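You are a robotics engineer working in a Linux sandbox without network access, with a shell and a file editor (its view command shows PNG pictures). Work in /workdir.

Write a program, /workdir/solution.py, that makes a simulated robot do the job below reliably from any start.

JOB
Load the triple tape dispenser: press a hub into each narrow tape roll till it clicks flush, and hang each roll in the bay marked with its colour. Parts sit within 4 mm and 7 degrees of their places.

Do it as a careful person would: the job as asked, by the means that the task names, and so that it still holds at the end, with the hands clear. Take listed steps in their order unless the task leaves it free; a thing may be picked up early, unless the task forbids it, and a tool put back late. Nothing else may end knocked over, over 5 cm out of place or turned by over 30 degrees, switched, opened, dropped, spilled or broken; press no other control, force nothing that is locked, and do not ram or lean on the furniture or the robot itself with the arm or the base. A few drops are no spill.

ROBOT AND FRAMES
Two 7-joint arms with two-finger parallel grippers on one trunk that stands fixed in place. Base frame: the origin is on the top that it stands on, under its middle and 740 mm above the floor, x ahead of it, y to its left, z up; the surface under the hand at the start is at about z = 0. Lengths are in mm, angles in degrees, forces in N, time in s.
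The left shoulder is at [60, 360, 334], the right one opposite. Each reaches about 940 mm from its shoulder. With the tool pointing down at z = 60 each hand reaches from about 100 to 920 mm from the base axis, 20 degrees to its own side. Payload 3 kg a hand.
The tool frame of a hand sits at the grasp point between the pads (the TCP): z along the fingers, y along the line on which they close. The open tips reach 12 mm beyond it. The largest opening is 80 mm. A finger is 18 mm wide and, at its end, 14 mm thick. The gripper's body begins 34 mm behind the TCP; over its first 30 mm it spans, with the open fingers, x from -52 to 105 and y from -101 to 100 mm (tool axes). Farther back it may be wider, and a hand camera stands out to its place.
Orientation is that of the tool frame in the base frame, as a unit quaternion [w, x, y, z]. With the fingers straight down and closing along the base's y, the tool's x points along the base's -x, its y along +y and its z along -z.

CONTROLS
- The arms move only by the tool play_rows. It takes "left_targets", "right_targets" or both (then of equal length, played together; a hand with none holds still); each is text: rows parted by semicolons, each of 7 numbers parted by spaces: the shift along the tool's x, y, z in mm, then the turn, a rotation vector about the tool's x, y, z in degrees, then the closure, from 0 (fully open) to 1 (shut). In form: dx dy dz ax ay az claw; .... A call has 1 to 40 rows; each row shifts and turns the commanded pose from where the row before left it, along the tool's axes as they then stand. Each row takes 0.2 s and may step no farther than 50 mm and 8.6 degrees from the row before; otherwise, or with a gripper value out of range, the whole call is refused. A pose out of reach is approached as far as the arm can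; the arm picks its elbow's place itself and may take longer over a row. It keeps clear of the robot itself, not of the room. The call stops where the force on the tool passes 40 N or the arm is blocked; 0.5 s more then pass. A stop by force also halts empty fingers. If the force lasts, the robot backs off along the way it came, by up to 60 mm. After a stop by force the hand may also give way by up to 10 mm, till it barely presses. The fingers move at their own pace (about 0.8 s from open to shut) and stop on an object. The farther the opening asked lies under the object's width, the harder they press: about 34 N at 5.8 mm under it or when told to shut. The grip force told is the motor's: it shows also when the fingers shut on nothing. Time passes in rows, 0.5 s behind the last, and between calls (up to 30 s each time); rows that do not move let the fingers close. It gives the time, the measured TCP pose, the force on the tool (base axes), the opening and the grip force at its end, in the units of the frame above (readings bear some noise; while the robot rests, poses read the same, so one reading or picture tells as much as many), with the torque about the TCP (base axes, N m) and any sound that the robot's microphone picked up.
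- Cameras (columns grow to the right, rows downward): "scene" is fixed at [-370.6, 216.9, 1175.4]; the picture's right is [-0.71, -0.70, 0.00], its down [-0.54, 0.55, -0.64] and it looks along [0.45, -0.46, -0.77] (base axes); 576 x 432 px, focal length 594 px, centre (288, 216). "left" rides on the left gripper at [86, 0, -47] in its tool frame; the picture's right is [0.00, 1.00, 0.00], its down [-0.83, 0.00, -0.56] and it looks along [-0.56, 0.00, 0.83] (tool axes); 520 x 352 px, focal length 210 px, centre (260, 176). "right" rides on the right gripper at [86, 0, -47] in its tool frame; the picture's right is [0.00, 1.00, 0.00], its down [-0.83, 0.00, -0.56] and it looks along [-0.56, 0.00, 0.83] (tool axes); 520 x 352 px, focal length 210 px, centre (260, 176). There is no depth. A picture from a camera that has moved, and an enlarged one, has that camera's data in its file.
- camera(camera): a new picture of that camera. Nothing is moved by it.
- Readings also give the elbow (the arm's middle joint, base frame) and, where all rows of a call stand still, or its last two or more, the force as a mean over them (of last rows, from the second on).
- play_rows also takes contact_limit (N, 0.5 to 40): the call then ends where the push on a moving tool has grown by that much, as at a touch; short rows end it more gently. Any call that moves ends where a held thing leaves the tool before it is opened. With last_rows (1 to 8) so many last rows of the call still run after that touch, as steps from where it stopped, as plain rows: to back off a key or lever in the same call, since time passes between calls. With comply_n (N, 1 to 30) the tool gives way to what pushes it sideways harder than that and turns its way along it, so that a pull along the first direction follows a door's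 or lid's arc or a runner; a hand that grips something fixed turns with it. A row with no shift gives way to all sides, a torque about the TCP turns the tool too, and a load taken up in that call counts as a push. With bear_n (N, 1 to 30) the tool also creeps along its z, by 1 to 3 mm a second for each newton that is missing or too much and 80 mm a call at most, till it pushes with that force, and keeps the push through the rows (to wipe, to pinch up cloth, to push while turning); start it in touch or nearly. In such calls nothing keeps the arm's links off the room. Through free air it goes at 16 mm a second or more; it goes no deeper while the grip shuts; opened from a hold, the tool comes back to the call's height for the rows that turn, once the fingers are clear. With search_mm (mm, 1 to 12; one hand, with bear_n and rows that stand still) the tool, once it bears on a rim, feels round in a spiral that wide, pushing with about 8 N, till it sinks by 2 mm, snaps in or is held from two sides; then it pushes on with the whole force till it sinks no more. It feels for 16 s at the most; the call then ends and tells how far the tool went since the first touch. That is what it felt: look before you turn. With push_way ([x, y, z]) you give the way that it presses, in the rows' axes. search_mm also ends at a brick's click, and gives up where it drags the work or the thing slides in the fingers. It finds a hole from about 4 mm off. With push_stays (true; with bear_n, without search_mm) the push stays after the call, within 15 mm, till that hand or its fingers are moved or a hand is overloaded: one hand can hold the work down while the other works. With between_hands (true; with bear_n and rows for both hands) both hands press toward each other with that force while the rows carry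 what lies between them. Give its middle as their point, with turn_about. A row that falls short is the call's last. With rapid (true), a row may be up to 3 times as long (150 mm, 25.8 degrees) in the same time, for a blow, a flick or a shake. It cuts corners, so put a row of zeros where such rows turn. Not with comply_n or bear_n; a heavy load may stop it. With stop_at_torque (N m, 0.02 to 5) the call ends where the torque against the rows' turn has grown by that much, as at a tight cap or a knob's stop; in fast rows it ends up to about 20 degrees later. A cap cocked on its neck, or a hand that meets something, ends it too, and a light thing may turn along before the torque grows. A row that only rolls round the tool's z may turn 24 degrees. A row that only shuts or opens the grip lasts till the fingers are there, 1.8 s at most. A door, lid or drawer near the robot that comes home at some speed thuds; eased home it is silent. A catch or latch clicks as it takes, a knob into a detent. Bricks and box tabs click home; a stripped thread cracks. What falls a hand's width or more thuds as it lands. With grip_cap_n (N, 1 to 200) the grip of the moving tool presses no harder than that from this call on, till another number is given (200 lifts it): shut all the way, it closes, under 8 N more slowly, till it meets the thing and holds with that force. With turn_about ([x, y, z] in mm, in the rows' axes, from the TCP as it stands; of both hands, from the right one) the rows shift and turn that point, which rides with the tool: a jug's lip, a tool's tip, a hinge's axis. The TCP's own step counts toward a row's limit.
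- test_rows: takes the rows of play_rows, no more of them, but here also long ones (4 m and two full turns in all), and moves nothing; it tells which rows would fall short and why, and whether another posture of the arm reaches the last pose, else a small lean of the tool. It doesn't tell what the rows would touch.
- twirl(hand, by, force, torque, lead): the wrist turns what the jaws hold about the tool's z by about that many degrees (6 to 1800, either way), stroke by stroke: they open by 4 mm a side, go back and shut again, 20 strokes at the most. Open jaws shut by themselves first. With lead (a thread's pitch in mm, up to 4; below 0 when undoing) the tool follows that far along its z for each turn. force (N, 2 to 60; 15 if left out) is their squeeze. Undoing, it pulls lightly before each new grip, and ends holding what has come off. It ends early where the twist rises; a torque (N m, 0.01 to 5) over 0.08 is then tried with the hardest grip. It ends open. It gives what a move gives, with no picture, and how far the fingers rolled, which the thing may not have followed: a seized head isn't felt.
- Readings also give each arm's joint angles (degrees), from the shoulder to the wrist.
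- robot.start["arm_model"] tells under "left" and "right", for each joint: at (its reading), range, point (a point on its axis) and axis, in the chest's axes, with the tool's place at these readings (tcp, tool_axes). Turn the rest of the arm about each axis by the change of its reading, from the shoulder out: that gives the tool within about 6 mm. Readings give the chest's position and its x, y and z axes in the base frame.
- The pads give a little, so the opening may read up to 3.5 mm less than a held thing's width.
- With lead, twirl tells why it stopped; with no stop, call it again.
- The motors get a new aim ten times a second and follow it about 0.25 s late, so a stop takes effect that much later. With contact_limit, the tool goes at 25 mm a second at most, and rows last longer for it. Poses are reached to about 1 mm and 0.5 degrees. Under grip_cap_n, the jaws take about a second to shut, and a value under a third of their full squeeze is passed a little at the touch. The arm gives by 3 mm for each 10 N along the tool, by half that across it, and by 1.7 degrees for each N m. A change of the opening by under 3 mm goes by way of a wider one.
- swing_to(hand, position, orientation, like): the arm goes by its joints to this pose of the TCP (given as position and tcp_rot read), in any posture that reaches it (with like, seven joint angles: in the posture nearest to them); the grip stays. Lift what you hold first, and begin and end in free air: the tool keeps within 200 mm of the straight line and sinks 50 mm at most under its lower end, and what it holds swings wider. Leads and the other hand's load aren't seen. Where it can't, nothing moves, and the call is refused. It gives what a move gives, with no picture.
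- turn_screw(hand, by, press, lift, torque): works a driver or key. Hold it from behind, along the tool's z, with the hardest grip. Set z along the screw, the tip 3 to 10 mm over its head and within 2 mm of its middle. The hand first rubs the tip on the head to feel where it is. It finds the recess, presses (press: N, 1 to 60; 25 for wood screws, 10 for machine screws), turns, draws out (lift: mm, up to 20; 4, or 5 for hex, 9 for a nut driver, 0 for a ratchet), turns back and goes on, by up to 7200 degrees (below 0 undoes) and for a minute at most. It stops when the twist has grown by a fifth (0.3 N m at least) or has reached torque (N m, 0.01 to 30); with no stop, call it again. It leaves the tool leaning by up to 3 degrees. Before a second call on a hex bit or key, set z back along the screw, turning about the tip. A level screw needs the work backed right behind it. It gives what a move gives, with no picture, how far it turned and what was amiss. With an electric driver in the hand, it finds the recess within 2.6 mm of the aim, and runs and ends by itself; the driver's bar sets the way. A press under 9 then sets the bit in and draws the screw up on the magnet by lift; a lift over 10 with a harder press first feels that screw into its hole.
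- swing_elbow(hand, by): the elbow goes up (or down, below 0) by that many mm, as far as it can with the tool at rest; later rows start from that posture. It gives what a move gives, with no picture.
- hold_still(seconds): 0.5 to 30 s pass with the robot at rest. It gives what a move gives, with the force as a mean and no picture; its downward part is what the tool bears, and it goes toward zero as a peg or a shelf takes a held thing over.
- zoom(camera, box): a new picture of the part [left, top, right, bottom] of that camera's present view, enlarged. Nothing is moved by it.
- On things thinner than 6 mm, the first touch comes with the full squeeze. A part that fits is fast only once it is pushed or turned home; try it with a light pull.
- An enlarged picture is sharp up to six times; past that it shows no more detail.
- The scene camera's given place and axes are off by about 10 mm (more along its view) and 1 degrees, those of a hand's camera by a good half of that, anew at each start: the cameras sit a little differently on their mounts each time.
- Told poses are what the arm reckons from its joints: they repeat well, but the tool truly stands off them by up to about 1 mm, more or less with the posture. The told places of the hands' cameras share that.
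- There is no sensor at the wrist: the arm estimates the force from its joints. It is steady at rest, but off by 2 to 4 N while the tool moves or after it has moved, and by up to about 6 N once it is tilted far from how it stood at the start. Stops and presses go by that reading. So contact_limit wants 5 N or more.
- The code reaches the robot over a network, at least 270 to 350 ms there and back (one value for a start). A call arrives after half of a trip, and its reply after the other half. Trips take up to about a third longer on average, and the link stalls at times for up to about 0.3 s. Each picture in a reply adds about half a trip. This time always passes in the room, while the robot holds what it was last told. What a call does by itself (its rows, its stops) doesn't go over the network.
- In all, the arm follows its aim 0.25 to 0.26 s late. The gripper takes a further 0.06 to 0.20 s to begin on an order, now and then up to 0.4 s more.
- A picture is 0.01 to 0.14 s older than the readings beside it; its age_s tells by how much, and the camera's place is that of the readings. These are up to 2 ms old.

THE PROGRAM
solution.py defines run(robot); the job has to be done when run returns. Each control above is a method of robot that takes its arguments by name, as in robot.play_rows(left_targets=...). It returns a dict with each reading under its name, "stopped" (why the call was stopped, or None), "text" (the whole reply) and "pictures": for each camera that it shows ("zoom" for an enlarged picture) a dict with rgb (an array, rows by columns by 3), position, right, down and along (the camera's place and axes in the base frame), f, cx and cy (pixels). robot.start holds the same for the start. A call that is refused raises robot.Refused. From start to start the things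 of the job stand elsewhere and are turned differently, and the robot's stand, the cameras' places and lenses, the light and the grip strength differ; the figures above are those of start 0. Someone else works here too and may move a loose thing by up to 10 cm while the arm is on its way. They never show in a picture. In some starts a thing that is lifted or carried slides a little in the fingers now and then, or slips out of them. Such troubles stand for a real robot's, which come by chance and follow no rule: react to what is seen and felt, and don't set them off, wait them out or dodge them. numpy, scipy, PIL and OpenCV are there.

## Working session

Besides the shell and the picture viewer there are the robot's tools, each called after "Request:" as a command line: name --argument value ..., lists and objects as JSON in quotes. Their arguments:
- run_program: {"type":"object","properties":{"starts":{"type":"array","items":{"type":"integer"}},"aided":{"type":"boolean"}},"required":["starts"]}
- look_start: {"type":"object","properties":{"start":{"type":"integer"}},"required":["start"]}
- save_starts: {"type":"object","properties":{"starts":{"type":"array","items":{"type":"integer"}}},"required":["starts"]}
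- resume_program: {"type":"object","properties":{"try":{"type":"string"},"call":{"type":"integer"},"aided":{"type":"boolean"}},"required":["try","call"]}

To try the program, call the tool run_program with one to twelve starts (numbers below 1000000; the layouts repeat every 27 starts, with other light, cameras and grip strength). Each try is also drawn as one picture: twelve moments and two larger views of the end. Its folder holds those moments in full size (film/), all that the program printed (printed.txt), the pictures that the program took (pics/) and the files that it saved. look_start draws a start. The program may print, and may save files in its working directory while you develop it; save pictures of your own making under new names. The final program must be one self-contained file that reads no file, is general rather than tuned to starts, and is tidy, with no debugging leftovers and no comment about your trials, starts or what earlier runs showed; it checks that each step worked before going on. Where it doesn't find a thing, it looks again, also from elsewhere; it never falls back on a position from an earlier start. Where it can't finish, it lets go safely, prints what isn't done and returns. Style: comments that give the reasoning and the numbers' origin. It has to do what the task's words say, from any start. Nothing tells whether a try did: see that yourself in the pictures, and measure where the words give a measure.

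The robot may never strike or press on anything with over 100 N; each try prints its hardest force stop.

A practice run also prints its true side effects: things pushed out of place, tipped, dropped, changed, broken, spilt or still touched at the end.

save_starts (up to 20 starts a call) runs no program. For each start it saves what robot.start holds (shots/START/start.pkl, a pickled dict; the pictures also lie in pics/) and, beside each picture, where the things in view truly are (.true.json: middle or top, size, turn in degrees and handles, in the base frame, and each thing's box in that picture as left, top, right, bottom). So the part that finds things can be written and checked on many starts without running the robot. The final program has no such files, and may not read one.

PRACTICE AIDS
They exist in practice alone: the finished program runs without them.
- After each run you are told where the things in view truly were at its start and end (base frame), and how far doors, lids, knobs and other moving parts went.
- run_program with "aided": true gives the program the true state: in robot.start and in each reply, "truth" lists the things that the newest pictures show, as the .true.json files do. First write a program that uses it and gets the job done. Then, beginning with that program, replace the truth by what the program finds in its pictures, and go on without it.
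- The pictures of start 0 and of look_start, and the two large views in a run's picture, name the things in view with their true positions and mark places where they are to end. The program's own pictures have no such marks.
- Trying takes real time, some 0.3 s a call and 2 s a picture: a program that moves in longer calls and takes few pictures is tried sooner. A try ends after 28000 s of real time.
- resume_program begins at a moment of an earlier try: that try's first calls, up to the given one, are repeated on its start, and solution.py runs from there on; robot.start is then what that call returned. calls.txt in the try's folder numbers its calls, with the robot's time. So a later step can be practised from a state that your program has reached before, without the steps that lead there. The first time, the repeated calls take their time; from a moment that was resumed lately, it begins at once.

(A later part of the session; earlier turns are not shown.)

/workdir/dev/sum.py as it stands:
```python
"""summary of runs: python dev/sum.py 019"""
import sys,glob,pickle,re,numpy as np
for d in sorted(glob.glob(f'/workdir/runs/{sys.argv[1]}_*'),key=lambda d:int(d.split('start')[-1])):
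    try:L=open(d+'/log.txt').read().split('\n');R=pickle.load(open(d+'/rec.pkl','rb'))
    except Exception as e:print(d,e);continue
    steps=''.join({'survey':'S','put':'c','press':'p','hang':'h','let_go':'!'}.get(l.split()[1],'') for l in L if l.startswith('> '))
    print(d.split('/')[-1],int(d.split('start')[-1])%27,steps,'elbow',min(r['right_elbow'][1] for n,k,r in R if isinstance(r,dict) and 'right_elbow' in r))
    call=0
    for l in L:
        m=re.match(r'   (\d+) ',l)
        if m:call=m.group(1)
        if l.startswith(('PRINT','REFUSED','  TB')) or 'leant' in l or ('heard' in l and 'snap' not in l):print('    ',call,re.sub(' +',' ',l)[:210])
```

```bash
cd /workdir && ls && python dev/sum.py 022
```

```text
build.sh
dev
pics
runs
shots
solution.py
src
src_v1
src_v2
start0
022_start41 14 Scccpp!Sp!Sppc!Sch!SchchS elbow -431.2
     89 PRINT DROP a hub [283.9 38.9 146.1] 0
     91 PRINT Setback: practice drop
     111 PRINT DROP a hub [ 420.9 -224.4 159.1] 6
     112  112 jaws play r t240.9 cpu0.0 [419.0, -222.4, 178.6] F [1, -1, 1] op 24.2 q [29, -4, -8, 146, -2, 56, 15] ['heard: thud']
     113 PRINT Setback: practice drop
     167 PRINT DROP the red roll [ 423.7 -354.5 107.7] 83
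     169 PRINT Setback: practice drop
     214 PRINT Setback: the red roll does not hang in its bay
022_start42 15 Scccpp!Sp!Sp!Sppc!Sc!Sch!SchchS elbow -554.8
     97 PRINT DROP a hub [ 414.2 -377.5 156.6] 1
     99 PRINT Setback: practice drop
     118 PRINT Setback: the right hand did not get there (stopped in row 5 (right hand): the held thing left the tool; the commanded pose is now the measured one)
     136 PRINT DROP a hub [ 418.3 -408.5 152.3] 2
     138 PRINT Setback: practice drop
     192 PRINT DROP the red roll [ 357. -689.8 90.2] 52
     194 PRINT Setback: practice drop
     215 PRINT Setback: the right hand did not get there (stopped in row 1 (right hand): the held thing left the tool; the commanded pose is now the measured one)
     260 PRINT Setback: the red roll has slipped out of the hand
022_start44 17 Scccpp!Sp!Sppchc!Sc!SchchS elbow -519.1
     94 PRINT DROP a hub [ 427.2 -125.7 149.8] 0
     95  95 jaws play r t201.1 cpu0.0 [427.0, -126.5, 167.3] F [0, 1, -1] op 24.1 q [16, 1, 16, 142, 0, 46, 1] ['heard: thud']
     96 PRINT Setback: practice drop
     114 PRINT DROP a hub [ 386.4 -530.6 168.6] 0
     115  115 jaws play r t238.3 cpu0.0 [386.5, -530.1, 187.0] F [1, -1, -1] op 24.1 q [-16, -12, -13, 154, -2, 47, 8] ['heard: thud']
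     116 PRINT Setback: practice drop
     201 PRINT DROP the green roll [ 272.4 -617.9 148.3] 59
     203 PRINT Setback: practice drop
     223 PRINT DROP the green roll [ 359. -562.5 99.6] 65
     225 PRINT Setback: practice drop
022_start45 18 Scccppp!Scp!chc!Sp!Sp!Scpc!SchchS elbow -427.9
     116 PRINT DROP a hub [264.6 -71.5 165. ] 1
     118 PRINT Setback: practice drop
     144 PRINT Setback: a hub has moved
     188 PRINT DROP the green roll [ 286.1 -322.5 139.6] 12
     189  189 jaws play r t417.4 cpu0.0 [283.1, -325.0, 159.9] F [0, 0, 1] op 23.9 q [23, -17, -11, 164, -8, 66, -5] ['heard: thud']
     190 PRINT Setback: practice drop
     206 PRINT Setback: there is no room for the hand with a hub
     222 PRINT Setback: there is no room for the hand with a hub
     286 PRINT DROP the green roll [ 313.4 -313.7 139. ] 0
     287  287 jaws play r t631.2 cpu0.0 [313.6, -313.8, 159.1] F [0, 2, 0] op 23.7 q [32, -2, -22, 151, -1, 76, 1] ['heard: thud']
     288 PRINT Setback: practice drop
022_start46 19 Scc!Scpppc!Sch!Shchc!SchS elbow -403.8
     47 PRINT DROP the green roll [ 245.5 -227.4 68.1] 3
     49 PRINT Setback: practice drop
     129 PRINT Setback: the right hand did not get there (stopped in row 13 (right hand): the held thing left the tool; the commanded pose is now the measured one)
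     174 PRINT DROP the red roll [395.6 31.5 204.3] 90
     176 PRINT Setback: practice drop
     249 PRINT DROP the yellow roll [ 301.4 -101.2 95.7] 45
     251 PRINT Setback: practice drop
022_start47 20 Sccpp!Spp!Sp!Sp!Spc!Sc!Schch!Sch!ShS elbow -409.0
     77 PRINT DROP a hub [332.5 102.5 144. ] 0
     79 PRINT Setback: practice drop
     116 PRINT Setback: the yellow roll does not lie over a hole
     139 PRINT Setback: the right hand did not get there (stopped in row 8 (right hand): the held thing left the tool; the commanded pose is now the measured one)
     160 PRINT Setback: the yellow roll does not lie over a hole
     199 PRINT DROP the red roll [ 369.3 -169.9 80. ] 34
     201 PRINT Setback: practice drop
     224 PRINT DROP the red roll [ 342.9 -168. 111. ] 90
     226 PRINT Setback: practice drop
     309 PRINT Setback: the right hand did not get there (stopped in row 5 (right hand): the held thing left the tool; the commanded pose is now the measured one)
     349 PRINT Setback: the right hand did not get there (stopped in row 1 (right hand): the held thing left the tool; the commanded pose is now the measured one)
022_start50 23 Scccpp!Sppc!Sch!SchchchS elbow -538.9
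     91 PRINT DROP a hub [ 375.9 -532.2 172.2] 0
     92  92 jaws play r t196.9 cpu0.0 [375.9, -532.0, 188.8] F [-1, 2, 1] op 24.1 q [-20, -18, -10, 162, -6, 36, 18] ['heard: thud']
     93 PRINT Setback: practice drop
     147 PRINT DROP the red roll [ 331.4 -607.8 76.4] 21
     149 PRINT Setback: practice drop
     183 PRINT DROP the red roll [ 368.5 -406.6 213.8] 90
     185 PRINT Setback: practice drop
022_start62 8 Scc!Sccp!Sp!Spp!SppchchchS elbow -421.9
     51 PRINT Setback: the right hand did not get there (stopped in row 1 (right hand): the held thing left the tool; the commanded pose is now the measured one)
     99 PRINT DROP a hub [373.4 261.1 108.5] 0
     101 PRINT Setback: practice drop
     122 PRINT DROP a hub [378.8 240.7 144.5] 0
     123  123 jaws play r t267.3 cpu0.0 [379.2, 240.6, 161.3] F [0, 2, 1] op 24.2 q [57, 34, 6, 96, -4, 50, 6] ['heard: thud']
     124 PRINT Setback: practice drop
     162 PRINT DROP a hub [ 404.7 -194.2 166.6] 0
     163  163 jaws play r t359.6 cpu0.0 [403.7, -194.9, 185.8] F [0, 2, 2] op 24.2 q [36, -4, -10, 144, -1, 60, -1] ['heard: thud']
     164 PRINT Setback: practice drop
```

```bash
cd /workdir && wc -l src/* && cat src/a_base.py && cat src/b_vision.py
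```

```text
  150 src/a_base.py
  442 src/b_vision.py
  218 src/c_motion.py
  293 src/d_bench.py
  509 src/e_job.py
   71 src/z_debug.py
 1683 total
"""Loads the triple tape dispenser.

The right hand and its camera do the work:
1. look over the bench and calibrate the camera's mount on what it sees;
2. lay each roll over a hole of the roll board, as the hub's pin stands out of the roll;
3. take a hub by its pin and press it in till it snaps;
4. stand the roll on its edge, take it anew by its faces, and lower it into its bay.
Every step begins with a close look and ends with a check. The next step is always chosen from
what was seen last, so a thing that was moved or slipped is found again and dealt with anew.

Lengths are in mm, angles in degrees, forces in N.
"""
import collections
import contextlib
import copy
import itertools
import re

import cv2
import numpy as np
from scipy.ndimage import uniform_filter
from scipy.optimize import least_squares
from scipy.spatial.transform import Rotation

X, Y, Z = np.eye(3)

# Sizes of the parts, as measured in calibrated pictures.
ROLL_R, TAPE_R, BORE_R = 54.0, 41.5, 38.0  # outside, border of tape and cardboard core, bore
WALL_R = (ROLL_R + BORE_R) / 2
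HALF = 12.0                                # half the width of a roll and of a hub's drum
HUB_R = 37.5
# Where the corners of the chamfers at their rims appear, as radius and height.
ROLL_RIM, HUB_RIM = [(53.2, 11.7), (53.8, 11.1)], [(35.8, HALF), (HUB_R, 8.0)]
PIN_R, PIN_HALF = 5.0, 21.0
BOARD_HALF, BOARD_Z, HOLE_R = np.array([130.0, 122.0]), 12.0, 15.0
HOLES = np.array([[-70.0, -60.6, BOARD_Z], [70.0, -60.6, BOARD_Z], [0.0, 60.6, BOARD_Z]])
# The dispenser, in its own frame: x across the bays, y from the cutter to the back, z up.
BAY_X = {"red": -50.0, "green": 0.0, "yellow": 50.0}
DISPENSER_HALF = np.array([78.0, 105.0])
MARK_Y, MARK_Z, MARK_HALF = -86.0, 93.0, np.array([15.6, 10.7])
WALL_Z, SLOT_Y, AXLE_Z = 90.0, 35.0, 70.0

# The hand's camera in the tool frame (columns: right, down, along), from the robot's data.
CAMERA_AT = np.array([86.0, 0.0, -47.0])
CAMERA_AXES = np.array([[0.0, -0.827, -0.5622], [1.0, 0.0, 0.0], [0.0, -0.5622, 0.827]])


class Setback(Exception):
    """A step did not work; the bench has to be looked at again."""


class Moved(Setback):
    """A part was found again at another place, so the step has to be planned anew."""


# ---------------------------------------------------------------------------------- geometry

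def norm(v):
    return np.linalg.norm(v, axis=-1)


def unit(v):
    return v / norm(v)[..., None]


def rot(v):
    return Rotation.from_rotvec(v, degrees=True).as_matrix()


def rotvec(R):
    return Rotation.from_matrix(R).as_rotvec(degrees=True)


def bearing(v):
    return np.degrees(np.arctan2(v[1], v[0]))


def apart(a, b):
    """The distance of two points as seen from above."""
    return norm((a - b)[..., :2])


def frame(z, x):
    """Axes with this z, and with x as near to the given one as can be."""
    z = unit(z)
    x = unit(x - z * (x @ z))
    return np.c_[x, np.cross(z, x), z]


def spokes(n):
    angle = np.linspace(0, 2 * np.pi, n, endpoint=False)
    return np.c_[np.cos(angle), np.sin(angle), np.zeros(n)]


def grid(xs, ys, zs):
    return np.array(list(itertools.product(xs, ys, zs)), float)


def outside(excess):
    """The distance to a box from how far a point lies beyond its faces; below 0 inside."""
    return norm(np.maximum(excess, 0)) + np.minimum(excess.max(-1), 0)


def to_cylinder(points, radius, half):
    return outside(np.c_[norm(points[:, :2]) - radius, abs(points[:, 2]) - half])


def to_dispenser(points):
    """The distance to its hull: the cutter's block, and walls that slope to 50 at both ends."""
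    top = np.interp(points[..., 1], [-70, 0, 70, 105], [52, WALL_Z, WALL_Z, 52])
    walls = abs(points) - [*DISPENSER_HALF, 0]
    walls[..., 2] = 0.8 * (points[..., 2] - top)
    block = abs(points - MARK_Y * Y) - [DISPENSER_HALF[0], 19, MARK_Z + 2]
    return np.minimum(outside(walls), outside(block))


class Pose:
    """A place and axes. The z of a roll or hub is its axle."""

    def __init__(self, p=(0, 0, 0), R=np.eye(3)):
        self.p, self.R = np.array(p, float), np.array(R, float)

    def __matmul__(self, other):
        return Pose(self.p + self.R @ other.p, self.R @ other.R)

    def __add__(self, shift):
        return Pose(self.p + shift, self.R)

    def __call__(self, points):
        return np.asarray(points) @ self.R.T + self.p

    def local(self, points):
        return (points - self.p) @ self.R

    def inverse(self):
        return Pose(-self.p @ self.R, self.R.T)

    @property
    def axis(self):
        return self.R[:, 2]

    @property
    def tilt(self):
        return np.degrees(np.arccos(min(1.0, abs(self.R[2, 2]))))


def turned_like(pose, like):
    """The same place of a round part, with axes as near to those of another pose as can be."""
    return Pose(pose.p, frame(pose.axis * np.copysign(1, pose.axis @ like.axis), like.R[:, 0]))


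# ------------------------------------------------------------------------------------ vision

# Hue range and least saturation after white balance. Wood lies at a hue of 29 to 36.
HUES = {"red": (-15, 14, 0.25), "green": (115, 160, 0.2), "yellow": (35.5, 52, 0.35),
        "blue": (215, 245, 0.3), "wood": (22, 40, 0.15)}


class View:
    """A picture of the right hand's camera, with its geometry and its colour contrasts."""

    def __init__(self, picture, tcp, opening):
        self.told = Pose(picture["position"],
                         np.c_[picture["right"], picture["down"], picture["along"]])
        self.f = picture["f"]
        self.centre = np.array([picture["cx"], picture["cy"]]) - 0.5
        self.opening = opening
        # What hides the things behind it: rolls and hubs as (pose, radius), and the dispenser.
        self.blockers, self.dispenser = [], None
        self.correct(np.zeros(6), np.zeros(3))
        self.offset = self.tool.p - tcp.p

        # Bench, walls and robot are grey, which gives the white balance.
        rgb = cv2.GaussianBlur(picture["rgb"].astype(np.float32), (0, 0), 0.7)
        grey = rgb[(np.ptp(rgb, axis=2) < 0.22 * rgb.max(2)) & (rgb.max(2) > 35)]
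        if len(grey) > 500:
            rgb /= np.median(grey / grey.mean(1, keepdims=True), axis=0)
        hue, saturation, value = cv2.split(cv2.cvtColor(rgb, cv2.COLOR_RGB2HSV))
        hue = (hue + 60) % 360 - 60
        self.mask = {name: np.float32((hue > low) & (hue < high) & (saturation > least))
                     for name, (low, high, least) in HUES.items()}
        self.mask["grey"] = np.float32(saturation < 0.12)
        self.mask["dark"] = np.float32(value < 0.55 * np.median(value)) * (1 - self.mask["blue"])
        self.value = value / 120

        # Each contrast is high on its part and lower on what borders it. They are scaled so
        # that a clear edge steps by 0.1 or more. Glare makes the yellow tape as pale as the
        # wood, so its contrast is a plain difference, which added white leaves as it is.
        # It also greys a hub's rim; squaring keeps the rim's outer edge the stronger one.
        r, g, b = cv2.split(rgb)

        def excess(one, other):
            return (one - other) / (one + other + 20)

        self.contrast = {"red": excess(r, g).clip(0), "green": excess(g, np.maximum(r, b)),
                         "yellow": (np.minimum(r, g) - 0.3 * r - 0.7 * b) / 80,
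                         "dark": -self.value ** 2 / np.median(self.value),
                         "light": rgb.min(2) / 120, "warm": (np.maximum(r, g) - b) / 120,
                         "cold": (b - r) / 120}
        for images, colour in itertools.product((self.mask, self.contrast), BAY_X):
            # Closing wipes out the print on the tape, whose edges would mislead the fits.
            images[colour] = cv2.morphologyEx(images[colour], cv2.MORPH_CLOSE, annulus(0, 4.3, 1))

    def correct(self, mount, offset):
        """Puts the camera where the calibration says it is."""
        self.eye = (self.told + -offset) @ Pose(mount[:3], rot(mount[3:]))
        self.tool = (self.told + -offset) @ Pose(CAMERA_AT, CAMERA_AXES).inverse()

    def pixel(self, points):
        d = self.eye.local(points)
        return self.centre + self.f * d[..., :2] / np.maximum(d[..., 2:], 1)

    def ground(self, pixels, z):
        """The points at height z that these pixels show."""
        d = (np.asarray(pixels) - self.centre) / self.f @ self.eye.R[:, :2].T + self.eye.axis
        return self.eye.p + d * (z - self.eye.p[2]) / np.minimum(d[..., 2:], -1e-3)

    def shows(self, points):
        """Which points lie in the picture, and not behind the hand or a blocker."""
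        seen = (abs(self.pixel(points) - self.centre) < self.centre - 3).all(-1)
        seen &= ~behind_hand(self.tool.local(self.eye.p), self.tool.local(points), self.opening)
        for pose, radius in self.blockers:
            seen &= ~behind_drum(pose.local(self.eye.p), pose.local(points), radius + 2)
        if self.dispenser:
            for ahead in (2, 20, 40, 70):
                sight = points + ahead * unit(self.eye.p - points)
                seen &= to_dispenser(self.dispenser.local(sight)) > 2
        return seen

    def past(self, blockers, dispenser=None):
        """The same view, less what these things hide."""
        view = copy.copy(self)
        view.blockers, view.dispenser = blockers, dispenser
        return view

    def moved(self, tool, opening):
        """The view's geometry as it would be with the tool at another pose."""
        view = copy.copy(self)
        view.tool, view.eye = tool, tool @ self.tool.inverse() @ self.eye
        view.opening = opening
        return view

    def plan(self, image, z, step):
        """The image as seen from straight above: points at height z, values, visibility."""
        # Beyond 55 degrees from the vertical, parts are too foreshortened to be known.
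        reach = 1.45 * (self.eye.p[2] - z)
        x, y = np.mgrid[-reach:reach:step, -reach:reach:step]
        points = np.dstack([x + self.eye.p[0], y + self.eye.p[1], np.full_like(x, z)])
        return points, sample(image, self.pixel(points)), np.float32(self.shows(points))


def behind_hand(eye, points, opening):
    """Which points (tool frame) the fingers or the gripper's body hide from the eye."""
    hidden = np.zeros(points.shape[:-1], bool)
    ray = points - eye
    for side in (10.0, -10.0):  # the lines of sight are cut with both sides of the fingers
        share = (side - eye[0]) / np.minimum(ray[..., 0], -1e-6)
        y, z = abs(eye[1] + share * ray[..., 1]) - opening / 2, eye[2] + share * ray[..., 2]
        finger = (z < 14) & (y > -1) & (y < 17 + np.clip(3 - z, 0, 25))
        hidden |= (share < 1) & (finger | (z < -28))
    return hidden


def behind_drum(eye, points, radius):
    """Which points a roll or hub hides from the eye, all in its own frame."""
    ray = points - eye + 1e-6
    cuts = (np.array([-HALF - 1, HALF + 1]) - eye[2]) / ray[..., 2:]
    first, last = np.maximum(cuts.min(-1), 0), np.minimum(cuts.max(-1), 1)
    nearest = np.clip(-(ray[..., :2] @ eye[:2]) / norm(ray[..., :2]) ** 2, first, last)
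    return (first < last) & (norm(eye[:2] + nearest[..., None] * ray[..., :2]) < radius)


def sample(image, pixels):
    pixels = np.float32(np.clip(pixels, -9, 9999))
    rows = pixels if pixels.ndim == 3 else pixels[None]
    values = cv2.remap(image, rows[..., 0], rows[..., 1], cv2.INTER_CUBIC,
                       borderMode=cv2.BORDER_REPLICATE)
    return values.reshape(pixels.shape[:-1])


def annulus(inner, outer, step):
    n = int(outer / step)
    radius = step * np.hypot(*np.mgrid[-n:n + 1, -n:n + 1])
    return np.uint8((radius >= inner) & (radius <= outer))


def mean_in(values, kernel):
    return cv2.filter2D(values, -1, np.float32(kernel) / kernel.sum())


def peaks(points, score, least, spacing, most):
    found = []
    while len(found) < most and score.max() > least:
        found.append(points[np.unravel_index(score.argmax(), score.shape)])
        score = np.where(apart(points, found[-1]) < spacing, least, score)
    return found


# An outline is a list of edges in a part's own frame, as seen from an eye in that frame. An
# edge is (contrast, points, directions along it, directions in which the contrast falls).

def circle(contrast, radius, z, falls=1, n=48):
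    out = spokes(n)
    return contrast, out * radius + z * Z, np.cross(Z, out), out * falls


def silhouette(contrast, eye, rim):
    """The outline of a chamfered drum: the rims between a visible and a hidden surface."""
    radius, side = rim[1]
    upper = np.array([(0, rim[0][1]), *rim])
    profile = np.r_[upper, upper[::-1] * [1, -1]]
    out = spokes(64)
    normals = [dr * Z - dz * out for dr, dz in unit(np.diff(profile, axis=0))]
    edges = []
    for (r, z), above, below in zip(profile[1:], normals, normals[1:]):
        points = out * r + z * Z
        keep = (above * (eye - points)).sum(1) * (below * (eye - points)).sum(1) < 0
        edges.append((contrast, points[keep], np.cross(Z, out[keep]), (above + below)[keep]))
    if norm(eye[:2]) > max(1.2 * radius, 0.6 * abs(eye[2])):  # the side's two limbs show
        for turn in np.degrees(np.arccos(radius / norm(eye[:2]))) * np.array([1, -1]):
            limb = rot((bearing(eye) + turn) * Z)[:, 0]
            for z in (side - 1.5, 1.5 - side):  # beside the tape's print
                edges.append(line(contrast, radius * limb + z * Z, 0.8 * Z, limb, 4))
    return edges


def roll_outline(colour):
    def outline(eye):
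        edges = silhouette(colour, eye, ROLL_RIM)
        if abs(eye[2]) - HALF > 0.3 * norm(eye):  # the face is seen well enough
            edges.append(circle(colour, TAPE_R, np.sign(eye[2]) * HALF, falls=-1, n=64))
        return edges
    return outline


def pin_outline(eye):
    return [circle("light", PIN_R, np.sign(eye[2]) * PIN_HALF, n=20)]


def hub_outline(eye):
    return silhouette("dark", eye, HUB_RIM) + pin_outline(eye)


def hole_outline(eye):
    return [circle("cold", HOLE_R, 0.0, n=32)]


def board_outline(eye):
    contrast, points, along, falls = hole_outline(eye)[0]
    edges = [(contrast, points + hole, along, falls) for hole in HOLES]
    across, lengthwise = BOARD_HALF[0] * X, BOARD_HALF[1] * Y
    for side in (1, -1):
        edges.append(line("cold", BOARD_Z * Z + side * across, 0.9 * lengthwise, -side * X, 24))
        edges.append(line("cold", BOARD_Z * Z + side * lengthwise, 0.9 * across, -side * Y, 24))
    return edges


def line(contrast, middle, half, falls, n=8):
    points = middle + np.linspace(-1, 1, n)[:, None] * half
    return contrast, points, np.tile(unit(half), (n, 1)), np.tile(falls, (n, 1))


def marks_outline(eye):
    edges = []
    for x, side in itertools.product(BAY_X.values(), (1, -1)):
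        middle = np.array([x, MARK_Y, MARK_Z])
        across, along = MARK_HALF[0] * X, MARK_HALF[1] * Y
        edges.append(line("warm", middle + side * across, 0.7 * along, side * X))
        edges.append(line("warm", middle + side * along, 0.7 * across, side * Y))
    return edges


def find_edges(view, pose, outline, reach):
    """Seeks the steepest fall of contrast within reach (pixels) across each outline point.

    Gives the visible points, their edges' pixels, the normals there and which were found.
    """
    steps = np.arange(-reach - 1, reach + 1.01, 0.5)
    parts = [(np.zeros((0, 3)), np.zeros((0, 2)), np.zeros((0, 2)), np.zeros(0, bool))]
    for contrast, points, along, falls in outline(pose.local(view.eye.p)):
        seen = view.shows(pose(points))
        if not seen.any():
            continue
        points, along, falls = points[seen], along[seen], falls[seen]
        pixels = view.pixel(pose(points))
        normal = unit(view.pixel(pose(points + 0.1 * along)) - pixels)[:, ::-1] * [-1, 1]
        outward = view.pixel(pose(points + 0.1 * falls)) - pixels
        normal *= np.sign((outward * normal).sum(1))[:, None]
        profile = sample(view.contrast[contrast],
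                         pixels[:, None] + normal[:, None] * steps[:, None])
        fall = profile[:, :-2] - profile[:, 2:]
        k = fall[:, 1:-1].argmax(1) + 1
        before, peak, after = (fall[np.arange(len(k)), k + i] for i in (-1, 0, 1))
        found = (peak > 0.015) & (peak >= before) & (peak >= after)
        vertex = 0.25 * (before - after) / np.minimum(before - 2 * peak + after, -1e-6)
        parts.append((points, pixels + normal * (steps[k + 1] + vertex)[:, None], normal, found))
    return [np.concatenate(column) for column in zip(*parts)]


# How far a fit may move a part from its first guess: shifts along and turns about its axes.
FLAT = np.array([50, 50, 0, 0, 0, 0])
FLAT_TURN = np.array([50, 50, 0, 0, 0, 20])
ON_EDGE = np.array([0, 50, 50, 20, 0, 0])
FREE = np.array([50, 50, 5, 10, 10, 0])


def fit(views, guess, outline, freedom, reaches=(6, 4, 2.5, 1.5)):
    """Lays a part's outline onto the edges in the views.

    Gives its pose, and the share of its visible outline within a pixel or 0.7 mm of an edge.
    """
    def moved(x):
        return guess @ Pose((x * freedom)[:3], rot((x * freedom)[3:]))

    def misses(x):
        pose = moved(x)
        return np.concatenate([((view.pixel(pose(points)) - pixels) * normal).sum(1)[found]
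                               for view, (points, pixels, normal, found) in zip(views, edges)])

    def tamed(x):  # Cauchy's loss for the edges, so that false ones count for little
        miss = misses(x) / (reach / 4)
        return np.r_[np.sign(miss) * np.sqrt(np.log1p(miss ** 2)) * reach / 4, 0.3 * x]

    x, visible = np.zeros(6), 0
    for reach in reaches:
        edges = [find_edges(view, moved(x), outline, reach) for view in views]
        if sum(edge[3].sum() for edge in edges) < 15:
            return guess, 0.0
        # An outline that slides into hiding must not gain by it.
        visible = max(0.9 * visible, sum(len(edge[3]) for edge in edges))
        x = least_squares(tamed, x, max_nfev=15).x
    pixel = min(norm(view.eye.p - guess.p) / view.f for view in views)
    return moved(x), (abs(misses(x)) < max(1, 0.7 / pixel)).sum() / visible


def share_of(view, colour, points):
    """The share of the visible points that have this colour."""
    points = points[view.shows(points)]
    return sample(view.mask[colour], view.pixel(points)).mean() if len(points) else 0.0


def lying_roll(view, colour):
    """The pose of this roll if it lies on a face in the view: a coloured ring of its size."""
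    step = 3.0
    points, values, seen = view.plan(view.contrast[colour], BOARD_Z + 2 * HALF, step)
    values = np.maximum(values, 0) * seen

    def level(inner, outer):
        kernel = annulus(inner, outer, step)
        return mean_in(values, kernel) / np.maximum(mean_in(seen, kernel), 0.6)

    score = level(TAPE_R + 2, ROLL_R - 2) - np.maximum(level(24, 36), level(64, 72))
    for top in peaks(points, score, 0.03, 40, 3):
        pose, support = fit([view], Pose(top - HALF * Z), roll_outline(colour), FREE)
        face = pose(spokes(36) * (TAPE_R + ROLL_R) / 2 + HALF * Z)
        if support > 0.65 and view.shows(face).mean() > 0.6 and share_of(view, colour, face) > 0.5:
            return pose
    return None


def standing_hubs(view):
    """The hubs that show their pin's end: a light dot of 10 mm amid a black disc."""
    step = 1.5
    points, light, seen = view.plan(view.contrast["light"], 2 * PIN_HALF + 1.5, step)
    value = sample(view.value, view.pixel(points))
    dot = mean_in(light, annulus(0, 3.5, step))
    around = cv2.dilate(cv2.blur(value, (3, 3)), annulus(12, 17, step))
    hubs = []
    for top in peaks(points, seen * dot / (around + 0.08), 1.15, 30, 8):
        pose, support = fit([view], Pose(top - PIN_HALF * Z), hub_outline, FREE, (5, 3, 2, 1.5))
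        if support > 0.65 and view.shows(pose(spokes(24) * HUB_R)).mean() > 0.6:
            hubs.append(pose)
    return hubs


def surface(colour):
    """Points on what a roll or hub has of its colour, and their normals times their area."""
    radius, rings = (HUB_R, [(15, 16), (30, 14)]) if colour == "dark" else (ROLL_R, [(48, 12)])
    out = spokes(24)
    patches = [(radius * out + z * Z, 8 * radius * out) for z in (-9, 0, 9)]
    patches += [(r * out + side * HALF * Z, 0 * out + side * width * r * Z)
                for r, width in rings for side in (1, -1)]
    return [np.concatenate(column) for column in zip(*patches)]


def any_pose(views, colour, middle):
    """The pose near middle in which a part covers the most of its colour and the least else.

    This finds parts that stand on edge or lean on something. It draws random poses, and then
    ever closer ones round the best.
    """
    points, normals = surface(colour)
    # Blue counts for little, as the dispenser may be in front.
    masks = [2 * view.mask[colour] - 1 + 0.6 * view.mask["blue"] for view in views]
    random = np.random.default_rng(0)
    places, axles = middle[None], np.zeros((1, 3))
    for spread in (25, 12, 8, 5, 3, 2):
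        parents = random.integers(len(places), size=900 if spread > 10 else 300)
        places = places[parents] + random.normal(0, spread, (len(parents), 3))
        axles = unit(axles[parents] + random.normal(0, spread / 50, places.shape))
        across = unit(np.cross(axles, Z))
        axes = np.stack([across, np.cross(axles, across), axles], axis=1)
        spots, areas = points @ axes + places[:, None], normals @ axes
        score = 0
        for view, mask in zip(views, masks):
            sight = (view.eye.p - spots) / norm(view.eye.p - middle)
            size = (areas * sight).sum(-1).clip(0) / norm(sight) ** 3
            score += (size * sample(mask, view.pixel(spots)) * view.past([]).shows(spots)).sum(1)
        best = np.argsort(-score * (spots[..., 2].min(1) > -8))[:25]
        places, axles = places[best], axles[best]
    return Pose(places[0], frame(axles[0] * np.sign(axles[0, 2]), X + Y / 3))


def colour_clouds(views, colour, vacant):
    """The middles of the places where all views that show them see this colour."""
    points = np.moveaxis(np.mgrid[-80:680:9, -1060:560:9, 10:140:14], 0, -1).astype(float)
    flat = points.reshape(len(points), -1, 3)
    seen = np.array([view.past([]).shows(flat) & (unit(view.eye.p - flat)[..., 2] > 0.6)
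                     for view in views])
    hits = (seen * [sample(view.mask[colour], view.pixel(flat)) > 0.5 for view in views]).sum(0)
    cloud = (hits >= min(2, len(views))) & (hits > 0.7 * seen.sum(0))
    cloud[cloud] = vacant(flat[cloud])
    return peaks(points, uniform_filter(np.float32(cloud).reshape(points.shape[:3]), (9, 9, 5)),
                 0.02, 70, 3)


def roll_board(views):
    """The roll board's pose: where its shape covers the most wood and the least bench."""
    step = 5.0
    x, y = np.mgrid[-100:700:step, -1000:500:step]
    points = np.dstack([x, y, np.full_like(x, BOARD_Z)])
    votes, weights = np.zeros_like(x), np.zeros_like(x)
    for view in views:
        pixels = view.pixel(points)
        weight = view.shows(points) * (unit(view.eye.p - points)[..., 2] > 0.55)
        votes += weight * (sample(view.mask["wood"], pixels) - sample(view.mask["grey"], pixels))
        weights += weight
    votes = np.float32(votes / np.maximum(weights, 1))
    u, v = step * np.mgrid[-37:38, -37:38]
    best = (0.0, None)
    for yaw in range(0, 360, 3):
        local = np.dstack([u, v, 0 * u]) @ rot(yaw * Z)
        shape = np.float32((abs(local[..., :2]) < BOARD_HALF).all(-1))
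        # The holes count fourfold, as they alone tell the board from its half turn.
        shape[apart(local[:, :, None], HOLES).min(-1) < HOLE_R] = -4
        score = cv2.filter2D(votes, -1, shape / (shape > 0).sum(), borderType=cv2.BORDER_CONSTANT)
        if score.max() > best[0]:
            middle = points[np.unravel_index(score.argmax(), score.shape)]
            best = (score.max(), Pose(middle - BOARD_Z * Z, rot(yaw * Z)))
    if best[0] < 0.3:
        return None
    pose, support = fit(views, best[1], board_outline, FLAT_TURN)
    return pose if support > 0.5 else None


def colour_marks(view, colour):
    """The middles of patches of a mark's size that are framed in blue."""
    count, labels, stats, _ = cv2.connectedComponentsWithStats(np.uint8(view.mask[colour]))
    for label in range(1, count):
        if 25 < stats[label, cv2.CC_STAT_AREA] < 9000:
            patch = np.uint8(labels == label)
            border = cv2.dilate(patch, np.ones((11, 11))) > cv2.dilate(patch, np.ones((5, 5)))
            points = view.ground(np.argwhere(patch)[:, ::-1], MARK_Z)
            middle, size, _ = cv2.minAreaRect(np.float32(points[:, :2]))
            fits = 22 < max(size) < 38 and 13 < min(size) < 29
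            if fits and view.mask["blue"][border].mean() > 0.3:
                yield np.array([*middle, 0.0])


def dispenser_in(view):
    """The dispenser's pose, from two or three of its marks. The leaflet's are half the size."""
    marks = [(x, mark) for colour, x in BAY_X.items() for mark in colour_marks(view, colour)]
    for (x, one), (next_x, other) in itertools.combinations(marks, 2):
        if next_x > x and abs(norm(other - one) / (next_x - x) - 1) < 0.12:
            guess = Pose(one, frame(Z, other - one)) @ Pose([-x, -MARK_Y, 0])
            # The height is left free at first, as the camera may not be calibrated yet.
            pose, support = fit([view], guess, marks_outline, FLAT_TURN + [0, 0, 20, 0, 0, 0])
            if support > 0.8 and abs(pose.p[2]) < 25:
                return pose
    return None


def dispenser_has_moved(view, pose):
    """Whether the view shows bare bench where the dispenser was, or its blue beside that place."""
    inside = pose(grid([-60, 0, 60], [-88, -45, 0, 45, 88], [25]))
    bare = sample(view.mask["grey"] * (1 - view.mask["dark"]), view.pixel(inside)) > 0.5
    blue = cv2.erode(view.mask["blue"] * (view.contrast["cold"] > 0.12), np.ones((5, 5)))
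    lines = view.ground(np.argwhere(blue[::6, ::6])[:, None, ::-1] * 6,
                        np.arange(0.0, 100, 10)[:, None])
    gap = to_dispenser(pose.local(lines)).min(-1)
    stray = (gap > 15) & (gap < 110) & (lines[:, 0, 0] < 440)  # farther back is the leaflet's blue
    return stray.sum() > 12 or (bare & view.shows(inside)).sum() > 3
```

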